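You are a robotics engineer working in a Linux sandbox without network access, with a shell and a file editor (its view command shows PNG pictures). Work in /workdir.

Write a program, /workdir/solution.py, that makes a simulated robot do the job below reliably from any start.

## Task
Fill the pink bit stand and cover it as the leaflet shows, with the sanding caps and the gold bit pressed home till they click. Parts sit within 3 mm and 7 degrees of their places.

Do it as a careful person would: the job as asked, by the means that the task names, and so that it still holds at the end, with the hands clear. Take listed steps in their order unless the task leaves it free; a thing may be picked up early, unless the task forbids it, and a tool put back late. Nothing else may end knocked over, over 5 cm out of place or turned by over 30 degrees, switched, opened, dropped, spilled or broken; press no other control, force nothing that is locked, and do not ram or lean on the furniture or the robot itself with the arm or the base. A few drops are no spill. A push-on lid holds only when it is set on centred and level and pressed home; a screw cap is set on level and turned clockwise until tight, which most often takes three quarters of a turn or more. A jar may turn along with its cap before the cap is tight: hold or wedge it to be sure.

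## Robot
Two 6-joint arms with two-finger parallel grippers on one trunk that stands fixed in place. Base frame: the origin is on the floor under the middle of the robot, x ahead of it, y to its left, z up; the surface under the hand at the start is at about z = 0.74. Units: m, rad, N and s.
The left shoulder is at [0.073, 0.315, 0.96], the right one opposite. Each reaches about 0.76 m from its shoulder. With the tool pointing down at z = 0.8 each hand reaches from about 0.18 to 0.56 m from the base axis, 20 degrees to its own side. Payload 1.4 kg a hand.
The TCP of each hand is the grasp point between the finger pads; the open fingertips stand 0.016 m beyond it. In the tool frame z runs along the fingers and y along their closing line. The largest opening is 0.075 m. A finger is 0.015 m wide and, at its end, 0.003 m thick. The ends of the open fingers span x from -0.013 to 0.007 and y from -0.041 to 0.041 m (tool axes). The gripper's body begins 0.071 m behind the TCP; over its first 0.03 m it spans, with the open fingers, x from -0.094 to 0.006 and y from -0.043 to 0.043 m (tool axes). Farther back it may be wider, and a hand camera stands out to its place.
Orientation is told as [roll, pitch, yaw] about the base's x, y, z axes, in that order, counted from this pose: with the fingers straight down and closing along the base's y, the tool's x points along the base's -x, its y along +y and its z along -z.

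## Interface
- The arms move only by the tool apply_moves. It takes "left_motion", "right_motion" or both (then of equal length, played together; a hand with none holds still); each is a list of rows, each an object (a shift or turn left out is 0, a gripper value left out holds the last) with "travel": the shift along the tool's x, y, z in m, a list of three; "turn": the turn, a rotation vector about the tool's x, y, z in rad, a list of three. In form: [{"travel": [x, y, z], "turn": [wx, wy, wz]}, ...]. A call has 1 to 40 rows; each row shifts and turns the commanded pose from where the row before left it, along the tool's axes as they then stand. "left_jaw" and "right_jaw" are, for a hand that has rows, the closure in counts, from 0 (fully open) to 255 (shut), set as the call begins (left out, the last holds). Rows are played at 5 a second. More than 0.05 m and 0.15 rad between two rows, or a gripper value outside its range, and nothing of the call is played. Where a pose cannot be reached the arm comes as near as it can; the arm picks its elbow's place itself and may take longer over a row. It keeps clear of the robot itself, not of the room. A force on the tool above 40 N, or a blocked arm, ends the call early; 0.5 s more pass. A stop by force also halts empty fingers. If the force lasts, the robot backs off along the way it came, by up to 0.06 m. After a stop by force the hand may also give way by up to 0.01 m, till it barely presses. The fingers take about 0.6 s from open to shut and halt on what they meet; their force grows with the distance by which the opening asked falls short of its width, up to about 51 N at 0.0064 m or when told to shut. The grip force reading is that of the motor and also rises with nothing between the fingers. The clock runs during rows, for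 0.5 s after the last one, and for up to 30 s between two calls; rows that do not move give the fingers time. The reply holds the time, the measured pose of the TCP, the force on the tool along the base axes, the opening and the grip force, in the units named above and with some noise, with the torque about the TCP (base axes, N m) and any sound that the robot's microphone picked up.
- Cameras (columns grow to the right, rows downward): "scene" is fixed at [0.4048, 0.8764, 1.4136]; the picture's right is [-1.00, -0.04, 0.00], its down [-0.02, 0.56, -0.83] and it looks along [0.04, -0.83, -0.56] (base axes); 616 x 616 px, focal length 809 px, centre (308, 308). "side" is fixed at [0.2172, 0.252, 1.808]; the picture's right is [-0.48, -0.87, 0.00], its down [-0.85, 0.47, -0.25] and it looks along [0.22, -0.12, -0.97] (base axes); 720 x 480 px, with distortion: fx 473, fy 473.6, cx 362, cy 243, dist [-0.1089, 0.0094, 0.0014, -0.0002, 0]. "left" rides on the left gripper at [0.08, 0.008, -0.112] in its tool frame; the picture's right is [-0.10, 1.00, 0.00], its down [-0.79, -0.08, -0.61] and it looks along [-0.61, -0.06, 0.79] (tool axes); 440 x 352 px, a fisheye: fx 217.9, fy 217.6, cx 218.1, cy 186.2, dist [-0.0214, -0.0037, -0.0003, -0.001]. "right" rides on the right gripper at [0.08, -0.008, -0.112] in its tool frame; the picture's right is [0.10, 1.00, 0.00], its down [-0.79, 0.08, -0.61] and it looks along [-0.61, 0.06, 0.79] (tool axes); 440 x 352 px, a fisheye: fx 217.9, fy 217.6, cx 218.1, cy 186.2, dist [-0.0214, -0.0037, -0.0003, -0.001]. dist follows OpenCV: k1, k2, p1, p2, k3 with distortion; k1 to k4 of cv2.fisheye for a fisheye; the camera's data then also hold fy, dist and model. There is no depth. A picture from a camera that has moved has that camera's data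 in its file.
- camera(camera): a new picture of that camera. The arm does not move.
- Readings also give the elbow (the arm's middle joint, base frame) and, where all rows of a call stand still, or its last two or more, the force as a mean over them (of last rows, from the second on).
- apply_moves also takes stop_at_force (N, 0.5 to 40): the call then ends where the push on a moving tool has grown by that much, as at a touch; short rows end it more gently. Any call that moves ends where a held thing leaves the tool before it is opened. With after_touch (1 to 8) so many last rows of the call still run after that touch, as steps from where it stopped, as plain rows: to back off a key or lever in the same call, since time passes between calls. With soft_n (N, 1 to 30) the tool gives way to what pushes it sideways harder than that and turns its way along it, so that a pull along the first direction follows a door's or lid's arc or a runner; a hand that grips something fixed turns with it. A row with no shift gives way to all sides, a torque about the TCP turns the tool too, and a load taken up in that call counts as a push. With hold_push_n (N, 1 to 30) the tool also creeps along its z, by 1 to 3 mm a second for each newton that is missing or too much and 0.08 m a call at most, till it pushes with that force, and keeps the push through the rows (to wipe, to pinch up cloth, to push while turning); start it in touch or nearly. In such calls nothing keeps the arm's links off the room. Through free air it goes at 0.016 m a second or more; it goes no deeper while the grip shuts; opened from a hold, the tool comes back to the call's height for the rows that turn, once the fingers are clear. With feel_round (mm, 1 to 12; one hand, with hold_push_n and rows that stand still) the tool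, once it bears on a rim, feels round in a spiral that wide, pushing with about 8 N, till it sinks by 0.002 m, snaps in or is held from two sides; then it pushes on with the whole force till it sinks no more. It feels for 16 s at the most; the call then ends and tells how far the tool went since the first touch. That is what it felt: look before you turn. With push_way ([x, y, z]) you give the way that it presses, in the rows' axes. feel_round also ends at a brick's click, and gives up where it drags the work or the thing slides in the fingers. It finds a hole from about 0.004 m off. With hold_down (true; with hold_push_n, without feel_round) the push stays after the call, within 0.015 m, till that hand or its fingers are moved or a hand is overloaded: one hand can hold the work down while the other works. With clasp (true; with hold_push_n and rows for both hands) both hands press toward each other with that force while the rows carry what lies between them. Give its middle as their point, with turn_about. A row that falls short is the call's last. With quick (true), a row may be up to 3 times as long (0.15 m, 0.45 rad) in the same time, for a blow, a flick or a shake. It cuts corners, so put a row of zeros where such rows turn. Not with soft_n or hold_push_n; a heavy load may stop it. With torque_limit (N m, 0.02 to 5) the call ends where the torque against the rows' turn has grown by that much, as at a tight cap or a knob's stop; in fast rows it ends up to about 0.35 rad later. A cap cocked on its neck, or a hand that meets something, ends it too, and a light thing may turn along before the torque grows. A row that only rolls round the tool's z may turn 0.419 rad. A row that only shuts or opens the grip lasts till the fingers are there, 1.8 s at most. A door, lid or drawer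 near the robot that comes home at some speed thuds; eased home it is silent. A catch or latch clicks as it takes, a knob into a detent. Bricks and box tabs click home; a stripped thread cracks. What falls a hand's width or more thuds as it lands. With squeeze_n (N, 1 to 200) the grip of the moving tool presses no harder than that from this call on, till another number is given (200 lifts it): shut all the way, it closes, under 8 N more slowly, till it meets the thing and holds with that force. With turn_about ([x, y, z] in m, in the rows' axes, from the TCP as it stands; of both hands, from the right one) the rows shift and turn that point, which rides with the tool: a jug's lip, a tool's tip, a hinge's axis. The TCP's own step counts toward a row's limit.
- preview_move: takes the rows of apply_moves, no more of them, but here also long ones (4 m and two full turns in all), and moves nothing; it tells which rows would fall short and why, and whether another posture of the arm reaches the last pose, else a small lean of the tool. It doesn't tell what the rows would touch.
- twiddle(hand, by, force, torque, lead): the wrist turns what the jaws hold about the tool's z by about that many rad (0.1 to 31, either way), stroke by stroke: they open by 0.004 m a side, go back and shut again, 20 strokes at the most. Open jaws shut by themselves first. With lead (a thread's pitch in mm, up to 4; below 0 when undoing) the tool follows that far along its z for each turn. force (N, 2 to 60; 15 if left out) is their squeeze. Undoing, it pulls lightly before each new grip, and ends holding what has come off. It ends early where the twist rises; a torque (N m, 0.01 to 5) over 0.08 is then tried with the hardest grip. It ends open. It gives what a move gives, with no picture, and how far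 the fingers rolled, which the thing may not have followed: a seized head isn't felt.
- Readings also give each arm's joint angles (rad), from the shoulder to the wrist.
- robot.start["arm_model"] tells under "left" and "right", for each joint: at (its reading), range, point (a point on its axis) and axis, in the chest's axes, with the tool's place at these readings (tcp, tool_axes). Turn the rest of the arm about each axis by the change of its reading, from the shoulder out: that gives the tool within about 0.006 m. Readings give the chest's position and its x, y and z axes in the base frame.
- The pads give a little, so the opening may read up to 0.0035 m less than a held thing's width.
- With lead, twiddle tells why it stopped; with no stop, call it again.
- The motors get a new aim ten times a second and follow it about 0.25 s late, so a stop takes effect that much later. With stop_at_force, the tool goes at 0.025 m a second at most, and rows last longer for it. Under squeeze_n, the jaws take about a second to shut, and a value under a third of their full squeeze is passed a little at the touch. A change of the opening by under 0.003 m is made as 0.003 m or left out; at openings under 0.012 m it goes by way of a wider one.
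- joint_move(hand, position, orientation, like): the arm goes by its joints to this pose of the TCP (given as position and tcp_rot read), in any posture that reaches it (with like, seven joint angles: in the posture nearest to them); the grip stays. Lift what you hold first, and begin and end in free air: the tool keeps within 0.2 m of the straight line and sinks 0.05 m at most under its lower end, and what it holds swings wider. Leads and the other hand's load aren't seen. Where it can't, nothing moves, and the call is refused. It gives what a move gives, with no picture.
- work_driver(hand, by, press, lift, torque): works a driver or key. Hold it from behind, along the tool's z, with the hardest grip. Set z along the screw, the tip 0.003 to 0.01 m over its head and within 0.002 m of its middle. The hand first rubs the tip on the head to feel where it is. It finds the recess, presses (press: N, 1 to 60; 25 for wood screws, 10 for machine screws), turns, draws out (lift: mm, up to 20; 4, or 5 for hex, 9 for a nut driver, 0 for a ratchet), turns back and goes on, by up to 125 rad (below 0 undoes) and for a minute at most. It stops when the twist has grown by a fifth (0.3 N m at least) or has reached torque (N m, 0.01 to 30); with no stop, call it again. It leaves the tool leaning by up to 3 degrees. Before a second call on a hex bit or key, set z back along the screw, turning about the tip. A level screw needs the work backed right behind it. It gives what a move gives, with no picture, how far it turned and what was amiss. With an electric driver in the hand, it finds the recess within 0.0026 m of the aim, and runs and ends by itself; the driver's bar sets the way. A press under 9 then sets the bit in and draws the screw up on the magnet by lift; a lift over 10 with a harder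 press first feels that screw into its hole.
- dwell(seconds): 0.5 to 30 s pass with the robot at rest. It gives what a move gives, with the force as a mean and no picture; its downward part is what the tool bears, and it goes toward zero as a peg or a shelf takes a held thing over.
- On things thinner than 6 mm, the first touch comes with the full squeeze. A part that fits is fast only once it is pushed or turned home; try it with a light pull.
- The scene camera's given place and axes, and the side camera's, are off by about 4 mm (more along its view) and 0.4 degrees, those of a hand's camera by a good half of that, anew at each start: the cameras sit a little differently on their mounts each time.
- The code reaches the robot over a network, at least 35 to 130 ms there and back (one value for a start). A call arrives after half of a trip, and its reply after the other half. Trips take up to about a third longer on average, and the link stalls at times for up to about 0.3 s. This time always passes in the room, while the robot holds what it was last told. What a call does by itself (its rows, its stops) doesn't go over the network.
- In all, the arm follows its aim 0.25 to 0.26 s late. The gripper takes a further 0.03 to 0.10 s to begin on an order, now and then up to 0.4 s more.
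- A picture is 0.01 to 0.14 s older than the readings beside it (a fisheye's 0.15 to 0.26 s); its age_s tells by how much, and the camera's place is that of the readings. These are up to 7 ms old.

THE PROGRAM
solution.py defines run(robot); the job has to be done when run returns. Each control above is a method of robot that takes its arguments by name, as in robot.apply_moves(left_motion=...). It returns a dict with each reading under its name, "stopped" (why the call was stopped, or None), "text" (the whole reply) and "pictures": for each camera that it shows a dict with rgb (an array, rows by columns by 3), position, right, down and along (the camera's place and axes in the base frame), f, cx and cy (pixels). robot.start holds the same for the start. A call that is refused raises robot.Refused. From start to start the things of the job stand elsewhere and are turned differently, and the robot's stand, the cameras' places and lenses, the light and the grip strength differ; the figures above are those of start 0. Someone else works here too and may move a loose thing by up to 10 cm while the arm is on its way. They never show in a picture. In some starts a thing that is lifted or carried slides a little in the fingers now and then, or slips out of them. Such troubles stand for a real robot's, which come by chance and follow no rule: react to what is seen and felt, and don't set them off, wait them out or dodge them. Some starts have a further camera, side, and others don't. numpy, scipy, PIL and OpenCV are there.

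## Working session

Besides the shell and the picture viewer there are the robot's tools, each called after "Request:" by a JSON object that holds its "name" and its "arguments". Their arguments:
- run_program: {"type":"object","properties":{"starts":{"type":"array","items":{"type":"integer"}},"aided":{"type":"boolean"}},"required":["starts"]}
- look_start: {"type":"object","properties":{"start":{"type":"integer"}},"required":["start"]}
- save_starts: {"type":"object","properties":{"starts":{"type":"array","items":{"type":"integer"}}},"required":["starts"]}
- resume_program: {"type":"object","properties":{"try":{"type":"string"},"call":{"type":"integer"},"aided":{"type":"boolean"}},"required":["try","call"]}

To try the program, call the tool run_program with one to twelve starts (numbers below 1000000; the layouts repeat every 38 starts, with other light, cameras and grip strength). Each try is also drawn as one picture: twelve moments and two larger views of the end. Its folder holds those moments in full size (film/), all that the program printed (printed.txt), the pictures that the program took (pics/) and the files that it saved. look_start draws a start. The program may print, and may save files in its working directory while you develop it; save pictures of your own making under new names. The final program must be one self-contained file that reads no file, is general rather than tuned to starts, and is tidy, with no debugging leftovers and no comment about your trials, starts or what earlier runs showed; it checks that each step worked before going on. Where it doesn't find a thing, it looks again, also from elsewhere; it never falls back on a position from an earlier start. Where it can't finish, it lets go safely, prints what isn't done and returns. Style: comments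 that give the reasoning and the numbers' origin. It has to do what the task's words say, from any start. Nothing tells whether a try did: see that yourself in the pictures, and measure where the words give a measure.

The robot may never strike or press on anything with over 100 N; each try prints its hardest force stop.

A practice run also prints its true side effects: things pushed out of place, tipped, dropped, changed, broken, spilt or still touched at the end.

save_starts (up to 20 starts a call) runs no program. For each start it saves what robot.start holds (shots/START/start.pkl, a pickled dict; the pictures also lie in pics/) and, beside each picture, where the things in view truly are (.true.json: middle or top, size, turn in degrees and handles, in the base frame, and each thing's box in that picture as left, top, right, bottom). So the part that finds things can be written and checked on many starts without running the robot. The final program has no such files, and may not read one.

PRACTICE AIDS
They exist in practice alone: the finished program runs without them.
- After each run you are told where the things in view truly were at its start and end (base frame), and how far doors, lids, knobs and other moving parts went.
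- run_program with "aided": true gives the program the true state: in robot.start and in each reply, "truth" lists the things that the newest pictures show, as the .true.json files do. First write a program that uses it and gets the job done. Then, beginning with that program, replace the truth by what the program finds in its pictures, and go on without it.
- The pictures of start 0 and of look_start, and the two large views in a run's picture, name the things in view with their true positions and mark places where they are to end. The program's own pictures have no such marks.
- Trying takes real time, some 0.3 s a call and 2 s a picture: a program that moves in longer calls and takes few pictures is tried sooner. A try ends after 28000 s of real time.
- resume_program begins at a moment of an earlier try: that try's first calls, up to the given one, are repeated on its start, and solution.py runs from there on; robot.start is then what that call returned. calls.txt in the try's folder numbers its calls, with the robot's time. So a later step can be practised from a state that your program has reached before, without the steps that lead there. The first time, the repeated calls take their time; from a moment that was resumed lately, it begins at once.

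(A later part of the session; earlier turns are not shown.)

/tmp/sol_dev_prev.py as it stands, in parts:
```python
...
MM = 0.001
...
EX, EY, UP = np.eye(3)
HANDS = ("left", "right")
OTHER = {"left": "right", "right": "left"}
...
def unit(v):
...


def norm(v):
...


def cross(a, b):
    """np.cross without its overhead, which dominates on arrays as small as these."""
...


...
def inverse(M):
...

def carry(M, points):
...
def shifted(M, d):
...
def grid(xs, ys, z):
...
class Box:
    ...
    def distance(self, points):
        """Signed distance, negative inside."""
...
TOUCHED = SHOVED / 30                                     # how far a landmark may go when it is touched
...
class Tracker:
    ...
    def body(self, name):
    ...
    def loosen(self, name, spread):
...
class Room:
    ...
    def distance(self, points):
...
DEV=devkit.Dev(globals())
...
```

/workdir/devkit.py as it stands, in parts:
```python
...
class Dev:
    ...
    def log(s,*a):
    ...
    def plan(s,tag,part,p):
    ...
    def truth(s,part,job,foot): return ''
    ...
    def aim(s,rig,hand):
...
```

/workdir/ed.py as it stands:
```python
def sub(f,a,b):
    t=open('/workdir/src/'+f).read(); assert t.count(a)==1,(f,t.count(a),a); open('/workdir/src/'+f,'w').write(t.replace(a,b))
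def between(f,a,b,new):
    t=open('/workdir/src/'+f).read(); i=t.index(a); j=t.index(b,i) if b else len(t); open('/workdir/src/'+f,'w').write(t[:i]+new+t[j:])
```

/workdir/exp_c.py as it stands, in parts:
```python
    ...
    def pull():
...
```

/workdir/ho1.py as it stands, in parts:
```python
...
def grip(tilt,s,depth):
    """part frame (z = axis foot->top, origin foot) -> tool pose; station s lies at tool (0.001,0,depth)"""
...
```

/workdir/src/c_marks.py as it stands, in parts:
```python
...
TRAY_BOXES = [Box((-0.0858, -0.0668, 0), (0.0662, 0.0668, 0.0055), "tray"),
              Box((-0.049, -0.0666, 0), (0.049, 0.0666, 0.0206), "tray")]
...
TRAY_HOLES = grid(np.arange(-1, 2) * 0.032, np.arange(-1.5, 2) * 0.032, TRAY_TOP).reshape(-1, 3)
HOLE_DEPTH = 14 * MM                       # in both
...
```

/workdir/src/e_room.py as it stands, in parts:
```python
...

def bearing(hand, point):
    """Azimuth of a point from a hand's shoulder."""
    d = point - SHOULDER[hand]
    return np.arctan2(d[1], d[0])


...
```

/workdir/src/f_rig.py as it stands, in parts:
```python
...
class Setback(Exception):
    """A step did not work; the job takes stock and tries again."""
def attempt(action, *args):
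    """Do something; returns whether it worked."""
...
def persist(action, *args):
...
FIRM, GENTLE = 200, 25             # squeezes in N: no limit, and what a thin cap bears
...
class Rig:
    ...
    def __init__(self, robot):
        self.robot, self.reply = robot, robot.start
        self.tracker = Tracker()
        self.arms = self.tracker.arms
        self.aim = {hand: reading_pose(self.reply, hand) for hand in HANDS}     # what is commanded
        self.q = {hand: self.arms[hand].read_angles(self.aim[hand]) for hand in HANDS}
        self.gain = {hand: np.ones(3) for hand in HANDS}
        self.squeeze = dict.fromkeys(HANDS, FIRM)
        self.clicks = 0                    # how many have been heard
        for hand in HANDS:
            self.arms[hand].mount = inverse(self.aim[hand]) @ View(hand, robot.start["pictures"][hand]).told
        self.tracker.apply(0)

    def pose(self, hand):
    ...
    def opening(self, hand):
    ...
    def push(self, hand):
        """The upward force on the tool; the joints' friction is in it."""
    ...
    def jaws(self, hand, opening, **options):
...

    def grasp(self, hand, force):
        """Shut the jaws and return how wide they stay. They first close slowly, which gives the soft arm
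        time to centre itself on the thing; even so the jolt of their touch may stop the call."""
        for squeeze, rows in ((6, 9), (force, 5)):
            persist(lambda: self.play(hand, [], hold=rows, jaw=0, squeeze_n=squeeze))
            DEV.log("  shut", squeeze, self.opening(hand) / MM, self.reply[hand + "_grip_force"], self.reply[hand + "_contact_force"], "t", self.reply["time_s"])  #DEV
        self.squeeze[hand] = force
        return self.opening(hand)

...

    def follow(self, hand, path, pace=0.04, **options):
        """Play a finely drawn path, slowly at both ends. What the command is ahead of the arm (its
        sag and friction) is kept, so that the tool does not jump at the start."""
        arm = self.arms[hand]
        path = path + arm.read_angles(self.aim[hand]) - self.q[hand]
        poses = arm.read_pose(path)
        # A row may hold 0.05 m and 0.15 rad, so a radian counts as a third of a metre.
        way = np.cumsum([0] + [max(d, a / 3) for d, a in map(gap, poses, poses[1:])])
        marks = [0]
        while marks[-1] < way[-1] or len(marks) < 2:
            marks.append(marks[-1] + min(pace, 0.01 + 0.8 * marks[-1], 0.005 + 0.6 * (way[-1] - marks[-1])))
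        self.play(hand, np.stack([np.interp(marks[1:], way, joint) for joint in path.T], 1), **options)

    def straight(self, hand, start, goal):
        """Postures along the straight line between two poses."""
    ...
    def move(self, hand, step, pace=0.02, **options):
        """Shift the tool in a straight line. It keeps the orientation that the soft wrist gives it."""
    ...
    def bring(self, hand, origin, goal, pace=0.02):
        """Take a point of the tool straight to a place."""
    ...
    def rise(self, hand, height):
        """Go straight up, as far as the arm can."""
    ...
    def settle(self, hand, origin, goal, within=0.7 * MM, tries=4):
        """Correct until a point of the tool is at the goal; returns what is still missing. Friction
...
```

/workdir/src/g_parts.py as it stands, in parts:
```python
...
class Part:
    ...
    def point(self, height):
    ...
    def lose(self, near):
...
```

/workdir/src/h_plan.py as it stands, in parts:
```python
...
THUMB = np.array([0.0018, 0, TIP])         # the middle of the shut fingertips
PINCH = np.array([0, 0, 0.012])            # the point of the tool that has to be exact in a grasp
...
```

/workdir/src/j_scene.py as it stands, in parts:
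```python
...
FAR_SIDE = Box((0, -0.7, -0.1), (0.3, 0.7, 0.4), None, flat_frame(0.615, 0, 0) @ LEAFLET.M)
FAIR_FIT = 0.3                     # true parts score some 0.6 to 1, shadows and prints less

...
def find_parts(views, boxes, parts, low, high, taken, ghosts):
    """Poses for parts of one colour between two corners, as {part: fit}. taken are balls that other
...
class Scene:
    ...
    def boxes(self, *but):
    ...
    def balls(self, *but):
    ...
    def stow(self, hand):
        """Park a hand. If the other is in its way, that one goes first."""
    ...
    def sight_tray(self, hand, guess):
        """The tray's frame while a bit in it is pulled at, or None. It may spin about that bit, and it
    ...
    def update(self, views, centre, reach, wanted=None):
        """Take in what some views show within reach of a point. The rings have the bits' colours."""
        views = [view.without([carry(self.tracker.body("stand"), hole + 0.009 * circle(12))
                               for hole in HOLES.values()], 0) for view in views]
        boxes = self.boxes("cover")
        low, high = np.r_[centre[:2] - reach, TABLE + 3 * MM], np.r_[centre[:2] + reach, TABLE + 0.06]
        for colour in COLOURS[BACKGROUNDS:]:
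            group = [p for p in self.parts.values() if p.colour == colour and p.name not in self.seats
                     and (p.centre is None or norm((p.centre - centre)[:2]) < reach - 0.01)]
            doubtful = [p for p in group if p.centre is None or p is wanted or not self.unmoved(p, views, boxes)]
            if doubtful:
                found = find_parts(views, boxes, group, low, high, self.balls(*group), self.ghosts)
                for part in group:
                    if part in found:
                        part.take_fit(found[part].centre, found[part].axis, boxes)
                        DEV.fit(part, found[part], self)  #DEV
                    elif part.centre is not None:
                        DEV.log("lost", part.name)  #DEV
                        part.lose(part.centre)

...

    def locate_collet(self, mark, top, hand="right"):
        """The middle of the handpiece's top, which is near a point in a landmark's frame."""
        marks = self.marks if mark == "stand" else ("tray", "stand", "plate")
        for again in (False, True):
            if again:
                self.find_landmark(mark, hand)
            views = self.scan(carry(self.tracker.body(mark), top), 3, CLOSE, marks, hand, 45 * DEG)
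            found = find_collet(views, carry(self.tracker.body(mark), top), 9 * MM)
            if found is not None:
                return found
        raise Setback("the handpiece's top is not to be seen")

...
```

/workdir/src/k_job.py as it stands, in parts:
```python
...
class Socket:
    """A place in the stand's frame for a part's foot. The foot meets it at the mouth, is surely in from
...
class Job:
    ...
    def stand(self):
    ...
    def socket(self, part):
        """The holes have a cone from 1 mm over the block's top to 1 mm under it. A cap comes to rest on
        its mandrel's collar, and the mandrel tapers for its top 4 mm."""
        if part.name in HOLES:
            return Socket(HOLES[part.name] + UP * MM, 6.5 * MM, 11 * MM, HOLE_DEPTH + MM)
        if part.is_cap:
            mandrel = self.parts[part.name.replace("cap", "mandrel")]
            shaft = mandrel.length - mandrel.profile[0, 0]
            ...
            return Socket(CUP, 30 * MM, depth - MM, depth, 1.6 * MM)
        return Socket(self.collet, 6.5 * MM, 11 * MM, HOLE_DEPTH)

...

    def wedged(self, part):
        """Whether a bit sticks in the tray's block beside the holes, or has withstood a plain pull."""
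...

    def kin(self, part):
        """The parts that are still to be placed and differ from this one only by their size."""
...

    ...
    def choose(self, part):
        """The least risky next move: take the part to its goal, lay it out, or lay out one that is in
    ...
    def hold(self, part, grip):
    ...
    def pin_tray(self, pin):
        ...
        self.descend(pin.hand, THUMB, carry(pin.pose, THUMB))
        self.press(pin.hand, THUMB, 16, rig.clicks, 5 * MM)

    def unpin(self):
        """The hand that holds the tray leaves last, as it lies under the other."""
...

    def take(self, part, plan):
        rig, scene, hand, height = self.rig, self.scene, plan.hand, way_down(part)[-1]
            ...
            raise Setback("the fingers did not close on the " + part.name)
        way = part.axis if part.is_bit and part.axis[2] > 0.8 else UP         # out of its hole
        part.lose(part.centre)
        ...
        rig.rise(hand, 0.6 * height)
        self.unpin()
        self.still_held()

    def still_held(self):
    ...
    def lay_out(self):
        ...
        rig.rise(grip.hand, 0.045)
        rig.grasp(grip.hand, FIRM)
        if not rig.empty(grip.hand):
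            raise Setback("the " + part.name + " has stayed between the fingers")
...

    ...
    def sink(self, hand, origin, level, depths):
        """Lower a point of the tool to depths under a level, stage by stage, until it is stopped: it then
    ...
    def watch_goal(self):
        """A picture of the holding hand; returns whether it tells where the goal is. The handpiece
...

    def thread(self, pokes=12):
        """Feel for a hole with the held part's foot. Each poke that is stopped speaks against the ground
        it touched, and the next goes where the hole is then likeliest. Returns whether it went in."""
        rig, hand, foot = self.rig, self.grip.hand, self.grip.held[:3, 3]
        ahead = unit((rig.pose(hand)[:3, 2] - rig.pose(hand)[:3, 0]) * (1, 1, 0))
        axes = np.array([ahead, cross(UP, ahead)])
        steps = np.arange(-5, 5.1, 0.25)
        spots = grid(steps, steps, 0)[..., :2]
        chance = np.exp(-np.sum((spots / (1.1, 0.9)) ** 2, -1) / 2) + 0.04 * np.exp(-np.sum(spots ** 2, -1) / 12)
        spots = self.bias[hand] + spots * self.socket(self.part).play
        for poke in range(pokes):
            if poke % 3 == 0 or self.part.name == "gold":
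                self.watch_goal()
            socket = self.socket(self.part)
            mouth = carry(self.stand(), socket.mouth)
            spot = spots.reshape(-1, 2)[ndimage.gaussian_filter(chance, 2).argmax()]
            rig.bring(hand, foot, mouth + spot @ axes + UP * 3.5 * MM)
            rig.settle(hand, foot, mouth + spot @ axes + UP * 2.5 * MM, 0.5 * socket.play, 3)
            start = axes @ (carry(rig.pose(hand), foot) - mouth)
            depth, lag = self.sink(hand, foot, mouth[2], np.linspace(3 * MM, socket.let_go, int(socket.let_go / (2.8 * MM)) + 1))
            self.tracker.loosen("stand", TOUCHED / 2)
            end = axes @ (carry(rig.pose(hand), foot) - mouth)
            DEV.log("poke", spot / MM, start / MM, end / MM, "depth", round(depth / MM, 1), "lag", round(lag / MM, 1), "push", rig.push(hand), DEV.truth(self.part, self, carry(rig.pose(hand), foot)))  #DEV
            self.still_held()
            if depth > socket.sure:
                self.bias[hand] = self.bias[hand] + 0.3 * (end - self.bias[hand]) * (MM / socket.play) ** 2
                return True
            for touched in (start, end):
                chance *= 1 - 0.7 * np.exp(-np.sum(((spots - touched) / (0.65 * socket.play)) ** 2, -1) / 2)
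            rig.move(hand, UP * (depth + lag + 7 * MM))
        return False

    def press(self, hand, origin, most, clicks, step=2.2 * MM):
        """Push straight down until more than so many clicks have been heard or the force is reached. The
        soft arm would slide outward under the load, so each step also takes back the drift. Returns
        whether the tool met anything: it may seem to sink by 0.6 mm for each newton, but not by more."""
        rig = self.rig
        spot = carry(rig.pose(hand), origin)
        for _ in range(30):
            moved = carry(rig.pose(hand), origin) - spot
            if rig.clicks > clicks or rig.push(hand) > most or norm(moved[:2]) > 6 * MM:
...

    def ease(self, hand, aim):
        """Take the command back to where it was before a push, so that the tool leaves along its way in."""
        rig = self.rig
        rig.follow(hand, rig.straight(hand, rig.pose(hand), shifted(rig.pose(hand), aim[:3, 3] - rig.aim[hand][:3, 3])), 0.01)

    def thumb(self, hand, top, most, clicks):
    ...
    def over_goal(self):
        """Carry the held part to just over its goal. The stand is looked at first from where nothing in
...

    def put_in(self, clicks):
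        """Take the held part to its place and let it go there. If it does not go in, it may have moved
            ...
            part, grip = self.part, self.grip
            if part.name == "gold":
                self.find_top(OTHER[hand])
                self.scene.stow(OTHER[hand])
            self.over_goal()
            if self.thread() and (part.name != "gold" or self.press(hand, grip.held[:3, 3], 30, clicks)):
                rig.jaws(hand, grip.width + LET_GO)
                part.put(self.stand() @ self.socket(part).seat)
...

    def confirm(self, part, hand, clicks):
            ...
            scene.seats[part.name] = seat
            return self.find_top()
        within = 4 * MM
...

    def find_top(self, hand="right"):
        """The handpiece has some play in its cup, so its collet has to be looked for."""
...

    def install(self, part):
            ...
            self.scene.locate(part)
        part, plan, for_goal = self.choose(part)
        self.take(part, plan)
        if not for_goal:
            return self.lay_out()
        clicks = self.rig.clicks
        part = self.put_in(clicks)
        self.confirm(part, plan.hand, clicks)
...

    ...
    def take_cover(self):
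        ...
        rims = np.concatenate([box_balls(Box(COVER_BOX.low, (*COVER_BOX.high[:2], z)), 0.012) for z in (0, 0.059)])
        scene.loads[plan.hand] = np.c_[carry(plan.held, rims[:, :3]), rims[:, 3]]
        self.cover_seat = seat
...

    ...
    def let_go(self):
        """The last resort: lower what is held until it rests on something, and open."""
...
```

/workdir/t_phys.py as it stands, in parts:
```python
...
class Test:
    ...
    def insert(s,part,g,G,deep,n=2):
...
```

```bash
cd /workdir; cp -r src src_046; cat > /tmp/e1.py <<'EOF'
import sys; sys.path.insert(0,'/workdir')
from ed import *
sub('f_rig.py','''        self.squeeze = dict.fromkeys(HANDS, FIRM)
''','')
between('f_rig.py','    def grasp(self, hand, force):','    def follow(self, hand, path','''    def shut(self, hand, force, rows=5):
        """Even the jolt of the jaws' touch may stop the call, which is then repeated."""
        persist(lambda: self.play(hand, [], hold=rows, jaw=0, squeeze_n=force))
        DEV.log("  shut", force, self.opening(hand) / MM, self.reply[hand + "_grip_force"], self.reply[hand + "_contact_force"], "t", self.reply["time_s"])  #DEV

    def grasp(self, hand, force):
        """Shut the jaws and return how wide they stay. They first close slowly, which gives the soft arm
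        time to centre itself on the thing. On a thin one they may leave out the small step from there
        to the full squeeze of some 50 N, and then need a run-up."""
        self.shut(hand, 6, rows=9)
        self.shut(hand, force)
        if not self.empty(hand) and self.reply[hand + "_grip_force"] < min(force, 50) / 2:
            self.jaws(hand, self.opening(hand) + 4 * MM)
            self.shut(hand, force)
        return self.opening(hand)

    def empty(self, hand):
        """Shut jaws read 0.1 mm. They may also stop 1 mm short, as wide as on a shank, but without force."""
        return self.opening(hand) < (0.5 * MM if self.reply[hand + "_grip_force"] > 2 else 2 * MM)

''')
sub('k_job.py','''        rig.grasp(grip.hand, FIRM)
        if not rig.empty''','''        rig.shut(grip.hand, FIRM)
        if not rig.empty''')

# the collet is sighted by the hand that is to put the bit in
sub('k_job.py','''            if part.name == "gold":
                self.find_top(OTHER[hand])
                self.scene.stow(OTHER[hand])
            self.over_goal()
            if self.thread() and (part.name != "gold" or self.press(hand, grip.held[:3, 3], 30, clicks)):
''','''            self.over_goal()
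            if self.thread():
''')
sub('k_job.py','def put_in(self, clicks):','def put_in(self):')
sub('k_job.py','part = self.put_in(clicks)','part = self.put_in()')
sub('k_job.py','def find_top(self, hand="right"):','def find_top(self, hand):')
sub('k_job.py','return self.find_top()','return self.find_top(hand)')
sub('k_job.py','''        part, plan, for_goal = self.choose(part)
        self.take(part, plan)
''','''        part, plan, for_goal = self.choose(part)
        if part.name == "gold" and for_goal:
            self.find_top(plan.hand)
        self.take(part, plan)
''')
sub('j_scene.py','def locate_collet(self, mark, top, hand="right"):','def locate_collet(self, mark, top, hand=None):')
sub('k_job.py','return Socket(self.collet, 6.5 * MM, 11 * MM, HOLE_DEPTH)','return Socket(self.collet, 6.5 * MM, 11 * MM, HOLE_DEPTH, 1.8 * MM)')

between('k_job.py','    def thread(self, pokes=12):','    def ease(self','''    def thread(self, pokes=12):
        """Feel for a hole with the held part's foot. Each poke that is stopped speaks against the ground
        it touched, and the next goes where the hole is then likeliest. Returns whether it went in.
        The gold bit may also pass beside the handpiece, so it is pressed on until it meets the hole's floor."""
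        rig, hand, foot = self.rig, self.grip.hand, self.grip.held[:3, 3]
        gold, play = self.part.name == "gold", self.socket(self.part).play
        ahead = unit((rig.pose(hand)[:3, 2] - rig.pose(hand)[:3, 0]) * (1, 1, 0))
        axes = np.array([ahead, cross(UP, ahead)])
        steps = np.arange(-5, 5.1, 0.25)
        spots = grid(steps, steps, 0)[..., :2]
        chance = np.exp(-np.sum((spots / (1.1, 0.9)) ** 2, -1) / 2) + 0.04 * np.exp(-np.sum(spots ** 2, -1) / 12)
        spots = self.bias[hand] + spots * play
        for poke in range(pokes):
            if poke % 3 == 0 or gold:
                self.watch_goal()
            socket = self.socket(self.part)
            mouth = carry(self.stand(), socket.mouth)
            spot = spots.reshape(-1, 2)[ndimage.gaussian_filter(chance, 2).argmax()]
            rig.bring(hand, foot, mouth + spot @ axes + UP * 3.5 * MM)
            rig.settle(hand, foot, mouth + spot @ axes + UP * 2.5 * MM, 0.5 * play, 3)
            start, unloaded = axes @ (carry(rig.pose(hand), foot) - mouth), rig.aim[hand]
            stages = np.linspace(3 * MM, socket.let_go, int(socket.let_go / (2.8 * MM)) + 1)
            depth, lag = self.sink(hand, foot, mouth[2], stages)
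            self.tracker.loosen("stand", TOUCHED / 2)
            end = axes @ (carry(rig.pose(hand), foot) - mouth)
            DEV.log("poke", spot / MM, start / MM, end / MM, "depth", round(depth / MM, 1), "lag", round(lag / MM, 1), "push", rig.push(hand), DEV.truth(self.part, self, carry(rig.pose(hand), foot)))  #DEV
            self.still_held()
            sunk = depth > socket.sure
            if sunk and (not gold or self.press(hand, foot, 30, rig.clicks, HOLE_DEPTH + 3 * MM - depth)):
                self.bias[hand] = self.bias[hand] + 0.3 * (end - self.bias[hand]) * (MM / play) ** 2
                return True
            for touched in (start, end):       # what passes the handpiece's top is 7 mm from its middle
                reach = 4 * MM if sunk else 0.65 * play
                chance *= 1 - 0.7 * np.exp(-np.sum(((spots - touched) / reach) ** 2, -1) / 2)
            self.ease(hand, shifted(unloaded, UP * 4.5 * MM))
        return False

    def press(self, hand, origin, most, clicks, way=12 * MM, step=2.2 * MM):
        """Push straight down until more than so many clicks have been heard or the force is reached. The
        soft arm would slide outward under the load, so each step also takes back the drift. Returns
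        whether the tool met anything within that way; it may seem to sink by 0.6 mm more for each newton."""
        rig = self.rig
        spot = carry(rig.pose(hand), origin)
        for _ in range(45):
            moved = carry(rig.pose(hand), origin) - spot
            if rig.clicks > clicks or rig.push(hand) > most or norm(moved[:2]) > 6 * MM:
                break
            if -moved[2] > way + 0.6 * MM * max(rig.push(hand), 0):
                return False
            rig.move(hand, -0.9 * moved * (1, 1, 0) - UP * step)
            DEV.log("  press", (carry(rig.pose(hand), origin) - spot) / MM, rig.push(hand), rig.clicks - clicks)  #DEV
        return True

''')
sub('k_job.py','self.press(pin.hand, THUMB, 16, rig.clicks, 5 * MM)','self.press(pin.hand, THUMB, 16, rig.clicks, step=5 * MM)')
sub('k_job.py','''        rig.follow(hand, rig.straight(hand, rig.pose(hand), shifted(rig.pose(hand), aim[:3, 3] - rig.aim[hand][:3, 3])), 0.01)
''','''        back = shifted(rig.pose(hand), aim[:3, 3] - rig.aim[hand][:3, 3])
        rig.follow(hand, rig.straight(hand, rig.pose(hand), back), 0.01)
''')

# a bit that takes the tray along
between('k_job.py','    def wedged(self, part):','    def kin(self','''    def in_tray(self, part):
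        """Whether a bit's foot is in the tray's block."""
        foot = carry(inverse(self.tracker.body("tray")), part.point(0))
        return bool(part.is_bit and part.axis[2] > 0.6 and TRAY_BOXES[1].distance(foot) < 0.5 * MM)

    def wedged(self, part):
        """Whether a bit sticks in the tray's block beside the holes, or has withstood a plain pull."""
        neck = carry(inverse(self.tracker.body("tray")), part.point(HOLE_DEPTH))
        return self.in_tray(part) and bool(norm((TRAY_HOLES - neck)[:, :2]).min() > 2 * MM or self.tried[part.name])

''')
sub('k_job.py','''    def take(self, part, plan):''','''    def lift_out(self, hand, step):
        """Even a bit that stands straight in its hole may jam in it and take the tray along. The camera
        tells the tray's height to 2 mm."""
        tray = self.tracker.body("tray")
        spot = carry(inverse(tray), carry(self.rig.pose(hand), PINCH))
        self.rig.move(hand, step, 0.01)
        seen = self.scene.sight_tray(hand, tray)
        DEV.log("   tray lift", None if seen is None else (carry(seen, spot) - carry(tray, spot)) / MM)  #DEV
        if seen is None or (carry(seen, spot) - carry(tray, spot))[2] > 7 * MM:
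            raise Setback("the tray comes along")

    def take(self, part, plan):''')
between('k_job.py','        way = part.axis if part.is_bit and part.axis[2] > 0.8 else UP','        self.unpin()\n        self.still_held()','''        in_tray = self.in_tray(part)
        step = 0.6 * height * (part.axis if part.is_bit and part.axis[2] > 0.8 else UP)      # out of its hole
        part.lose(part.centre)
        self.hold(part, plan)
        if not in_tray:
            rig.move(hand, step, 0.01)
        elif not (attempt(self.draw_out, hand) if plan.wedged else attempt(self.lift_out, hand, step)):
            self.let_go()
            raise Setback("the " + part.name + " has to be taken anew")
        rig.rise(hand, 0.55 * height)
''')
EOF
python /tmp/e1.py; grep -n "def find_shape" -A28 src/c_marks.py; cat devkit.py | head -120
```

```text
249:def find_shape(pictures, height, box, template, yaws, ys):
250-    """Best place for a box's outline in some (view, image of votes), taken to lie at a height:
251-    (score, frame)."""
252-    step = 4 * MM
253-    xs, ys = np.arange(0.15, 0.85, step), np.arange(*ys, step)
254-    votes, shown = np.zeros((2, len(xs), len(ys)), np.float32)
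255-    for view, image in pictures:
256-        uv = view.project(grid(xs, ys, TABLE + height))
257-        votes += view.read(uv, image.astype(np.float32)) * view.shows(uv)
258-        shown += view.shows(uv)
259-    votes /= np.maximum(shown, 1)
260-    cells = grid(np.arange(-60, 61) * step, np.arange(-60, 61) * step, 0)
261-    prism = Box(box.low - UP, box.high + UP)
262-    best = (-np.inf, None)
263-    for yaw in yaws:
264-        kernel = template(prism.distance(cells @ rot(UP * yaw))).astype(np.float32)
265-        score = cv2.filter2D(votes, -1, kernel / np.abs(kernel).sum(), borderType=cv2.BORDER_CONSTANT)
266-        i, j = np.unravel_index(score.argmax(), score.shape)
267-        if score[i, j] > best[0]:
268-            best = score[i, j], flat_frame(xs[i], ys[j], yaw)
269-    return best
270-
271-
272-def stand_guesses(view):
273-    """The footprint alone does not tell which end has the cup, so both ways are offered."""
274-    votes = 2.0 * stand_likeness(view.rgb) - 1
275-    score, M = find_shape([(view, votes)], 0.012, STAND_BOXES[0], filled, np.arange(0, 180, 3) * DEG, (-0.4, 0.35))
276-    middle = (STAND_BOXES[0].low[0] + STAND_BOXES[0].high[0]) / 2
277-    return [M, M @ frame(rot(UP * np.pi), (2 * middle, 0, 0))] if score > 0.3 else []
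"""dev only: logging object DEV, given the solution's globals"""
import os,pickle,time,copy,traceback,numpy as np,cv2
np.set_printoptions(precision=1,suppress=True,linewidth=200)
def key(n): return n.replace(' polisher','').replace(' brush bit','').replace(' felt bit','').replace('sanding ','').replace('drill ','').replace('clear dust ','').replace('bit ','')
class Spy:
    def __init__(s,robot,D): s.r=robot; s.D=D; s.Refused=robot.Refused; s.start=robot.start; s.n=0; s.note(robot.start)
    def note(s,r):
        if r.get('time_s',0)>s.D.cap: s.D.log('!!!!! SETBACK DEV CAP'); raise SystemExit
        for t in r.get('truth',[]): s.D.T[key(t['name'])]=t; s.D.Tn[key(t['name'])]=s.n
        odd=[l for l in r.get('text','').splitlines() if l.startswith(('heard','stopped'))]
        if 'out of reach' in r.get('text',''): s.D.log('   <<<',[l[:400] for l in r['text'].splitlines() if 'reach' in l])
        if odd or r.get('stopped'): s.D.log('   <<',s.n,odd,r.get('stopped'))
        return r
    def camera(s,camera): s.n+=1; return s.note(s.r.camera(camera=camera))
    def apply_moves(s,**k): s.n+=1; return s.note(s.r.apply_moves(**k))
    def dwell(s,**k): s.n+=1; return s.note(s.r.dwell(**k))
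class Dev:
    def __init__(s,G):
        s.cap=3900; s.G=G; s.f=open('log.txt','a'); s.T={}; s.Tn={}; s.k=0; s.X=None; s.job=None; os.makedirs('views',exist_ok=True)
        s.start=int(os.getcwd().split('start')[-1]) if 'start' in os.getcwd() else -1
    def wrap(s,robot): s.spy=Spy(robot,s); s.T0=dict(s.T); return s.spy
    def log(s,*a):
        a=[round(float(x),2) if isinstance(x,(float,np.floating)) else x for x in a]
        print(*a,file=s.f,flush=True)
    def save(s,v,tag,**extra):
        rig=s.job.rig; d=dict(v.__dict__); d.pop('rgb'); d['shared']={}; d['raw']=cv2.imencode('.png',v.raw)[1]; d['free']=cv2.imencode('.png',v.free)[1]
        d.update(gain=rig.gain[v.camera].copy(),poses={h:rig.pose(h) for h in rig.q},openings={h:rig.opening(h) for h in rig.q},bodies={n:rig.tracker.body(n) for n in rig.tracker.anchor},
                 tag=tag,truth=dict(s.T),X=s.world(),call=s.spy.n,parts={n:(p.centre,p.axis) for n,p in s.job.parts.items()},**extra)
        s.k+=1; pickle.dump(d,open(f'views/{s.k:03d}.pkl','wb')); s.log(f'  [v{s.k} {tag} {v.camera[0]} {"".join(m[0] for m in v.marks)} call {s.spy.n}]')
    def view(s,v,scene): s.save(v,'look')
    def snap(s,hand,tag,scene): s.save(s.job.rig.picture(hand),tag)
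    def world(s):
        G=s.G; T=s.job.tracker
        if 'stand' in s.T and 'stand' in T.anchor and (s.X is None or s.k<16):
            st=s.T['stand']; S=T.body('stand')
            c=[G['flat_frame'](*st['centre'][:2],st['yaw']*G['DEG']+k*np.pi)@G['frame'](None,(-0.0243,0,0)) for k in (0,1)]
            St=min(c,key=lambda M:G['gap'](M,S)[1]); s.X=G['flat_frame'](S[0,3],S[1,3],np.arctan2(S[1,0],S[0,0]))@G['inverse'](St)
        return s.X
    def true(s,name):
        if name not in s.T or s.world() is None: return None
        t=s.T[name]; y=np.radians(t['yaw']+90); tl=np.radians(t['tilt'])
        return s.G['carry'](s.X,t['centre']),s.X[:3,:3]@np.array([np.cos(y)*np.sin(tl),np.sin(y)*np.sin(tl),np.cos(tl)]),t
    def fit(s,part,fit,scene):
        t=s.true(part.name); e=''
        if t: e=f'err {(part.point(part.length/2)-t[0])*1000} tilt {t[2]["tilt"]}'
        s.log('  fit',part.name,f'm{fit.merit:.2f}',(part.centre*1000).round().astype(int).tolist(),part.axis.round(2).tolist(),e)
    def plan(s,tag,part,p):
        if p.pose is None: return s.log(tag,part.name,'none')
        s.log(tag,part.name,p.hand,f'risk {p.risk:.2f} slant {s.G["slant_of"](p.held)*57.3:.0f} w {p.width*1000:.1f} open {p.opening*1000:.0f} z',p.pose[:3,2].round(2).tolist(),'foot',p.held[:3,3]*1000,'h',s.G['height_of_hand'](p.pose[None],p.opening)*1000)
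    def gauge(s,view,fits,grip,width):
        if view is None: return s.log('  gauge: no fingers')
        s.save(view,'gauge',expected=grip.held,width=width,fits=[(a,M,p.name) for a,M,p in fits])
        for a,M,p in fits: s.log('  gauge',p.name,round(a,2),'foot shift',(M[:3,3]-grip.held[:3,3])*1000,'swing',round((s.G['slant_of'](M)-s.G['slant_of'](grip.held))*57.3))
    def truth(s,part,job,foot): return ''
    def cover(s,tag,job):
        t=s.true('cover'); C=job.tracker.body('cover'); e=''
        if t: e=f'err {(s.G["carry"](C,(0,0,0.0375))-t[0])*1000} yaw {(np.degrees(np.arctan2(C[1,0],C[0,0])-np.arctan2(s.X[1,0],s.X[0,0]))-t[2]["yaw"]+90)%180-90:.1f} tilt {np.degrees(s.G["angle"](C[:3,2],(0,0,1))):.1f}/{t[2]["tilt"]}'
        s.log('  cover',tag,(C[:3,3]*1000).round(1).tolist(),e)
    def draw(s,job,ahead,drawn,tray):
        rig=job.rig; h=job.grip.hand; t=s.T.get(job.part.name,{}); G=s.G
        s.log('draw t',round(rig.reply['time_s']),'ahead',round(ahead*1000,1),'drawn',round(drawn*1000,1),'F',rig.reply[h+'_contact_force'],'pin',rig.push(G['OTHER'][h]),'op',rig.opening(h)*1000,'tilt',np.degrees(G['angle'](tray[:3,2],(0,0,1))),'true',t.get('centre'),t.get('tilt'),'ref',s.T.get('small mandrel',{}).get('centre'))
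    def aim(s,rig,hand):
        d,a=s.G['gap'](rig.aim[hand],rig.arms[hand].read_pose(rig.q[hand]))
        if d>0.02 or a>0.09: s.log('  aim off',hand,round(d*1000),round(a*57.3,1))
```

```bash
cd /workdir; cat > /tmp/e2.py <<'EOF'
import sys; sys.path.insert(0,'/workdir')
from ed import *
sub('k_job.py','''        gold, play = self.part.name == "gold", self.socket(self.part).play
''','''        gold, play, clicks = self.part.name == "gold", self.socket(self.part).play, rig.clicks
''')
sub('k_job.py','self.press(hand, foot, 30, rig.clicks, HOLE_DEPTH','self.press(hand, foot, 30, clicks, HOLE_DEPTH')
sub('j_scene.py','''FAIR_FIT = 0.3 ''','''# Balls that fill the cover and its knob: what shows through it has another colour than its own.
COVER_BALLS = np.array([(x, 0, 0.03, 0.033) for x in np.linspace(-0.066, 0.066, 9)] + [(0, 0, 0.067, 0.011)])
FAIR_FIT = 0.3 ''')
sub('j_scene.py','''        boxes = self.boxes("cover")
        low, high =''','''        boxes, cover = self.boxes("cover"), moved_balls(self.tracker.body("cover"), COVER_BALLS)
        low, high =''')
sub('j_scene.py','found = find_parts(views, boxes, group, low, high, self.balls(*group), self.ghosts)','found = find_parts(views, boxes, group, low, high, np.r_[self.balls(*group), cover], self.ghosts)')
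sub('e_room.py','''def bearing(''','''def moved_balls(M, balls):
    return np.c_[carry(M, balls[:, :3]), balls[:, 3]]


def bearing(''')
sub('k_job.py','np.c_[carry(plan.held, rims[:, :3]), rims[:, 3]]','moved_balls(plan.held, rims)')
EOF
python /tmp/e2.py; python build.py dev; python smoke.py x; sed -n 1,60p build.py
```

```text
2972 lines
unused ['LEDGE', '_', 'turn_onto'] ['turn_onto', 'jacobian']
long [533, 1132, 1549, 1565, 1694, 1844, 2224, 2309, 2321, 2322, 2529, 2535, 2544, 2664, 2766, 2828, 2833, 2923]
import sys,glob,re
mode=sys.argv[1]; text=''
for f in sorted(glob.glob('/workdir/src/[a-z]_*.py')):
    t=open(f).read(); t=re.sub(r'^from [a-z]_\w+ import \*\n','',t,flags=re.M); text+=t
text=re.sub(r'\n{4,}','\n\n\n',text)
if mode=='final':
    text=''.join(l for l in text.splitlines(True) if '#DEV' not in l); assert 'DEV' not in text
else:
    text+='''

import sys; sys.path.insert(0,'/workdir')
import devkit,traceback,time
DEV=devkit.Dev(globals())
_run=run
def run(robot):
    t0=time.process_time()
    try: _run(DEV.wrap(robot))
    except SystemExit: pass
    except Exception: DEV.log(traceback.format_exc()); print(traceback.format_exc()[-200:])
    print('t',round(DEV.job.rig.reply['time_s']),'cpu',round(time.process_time()-t0),'calls',DEV.spy.n,'views',DEV.k)
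'''+''.join(a+'\n' for a in sys.argv[2:])
open('/workdir/solution.py','w').write(text); compile(text,'s','exec'); print(len(text.splitlines()),'lines')
```

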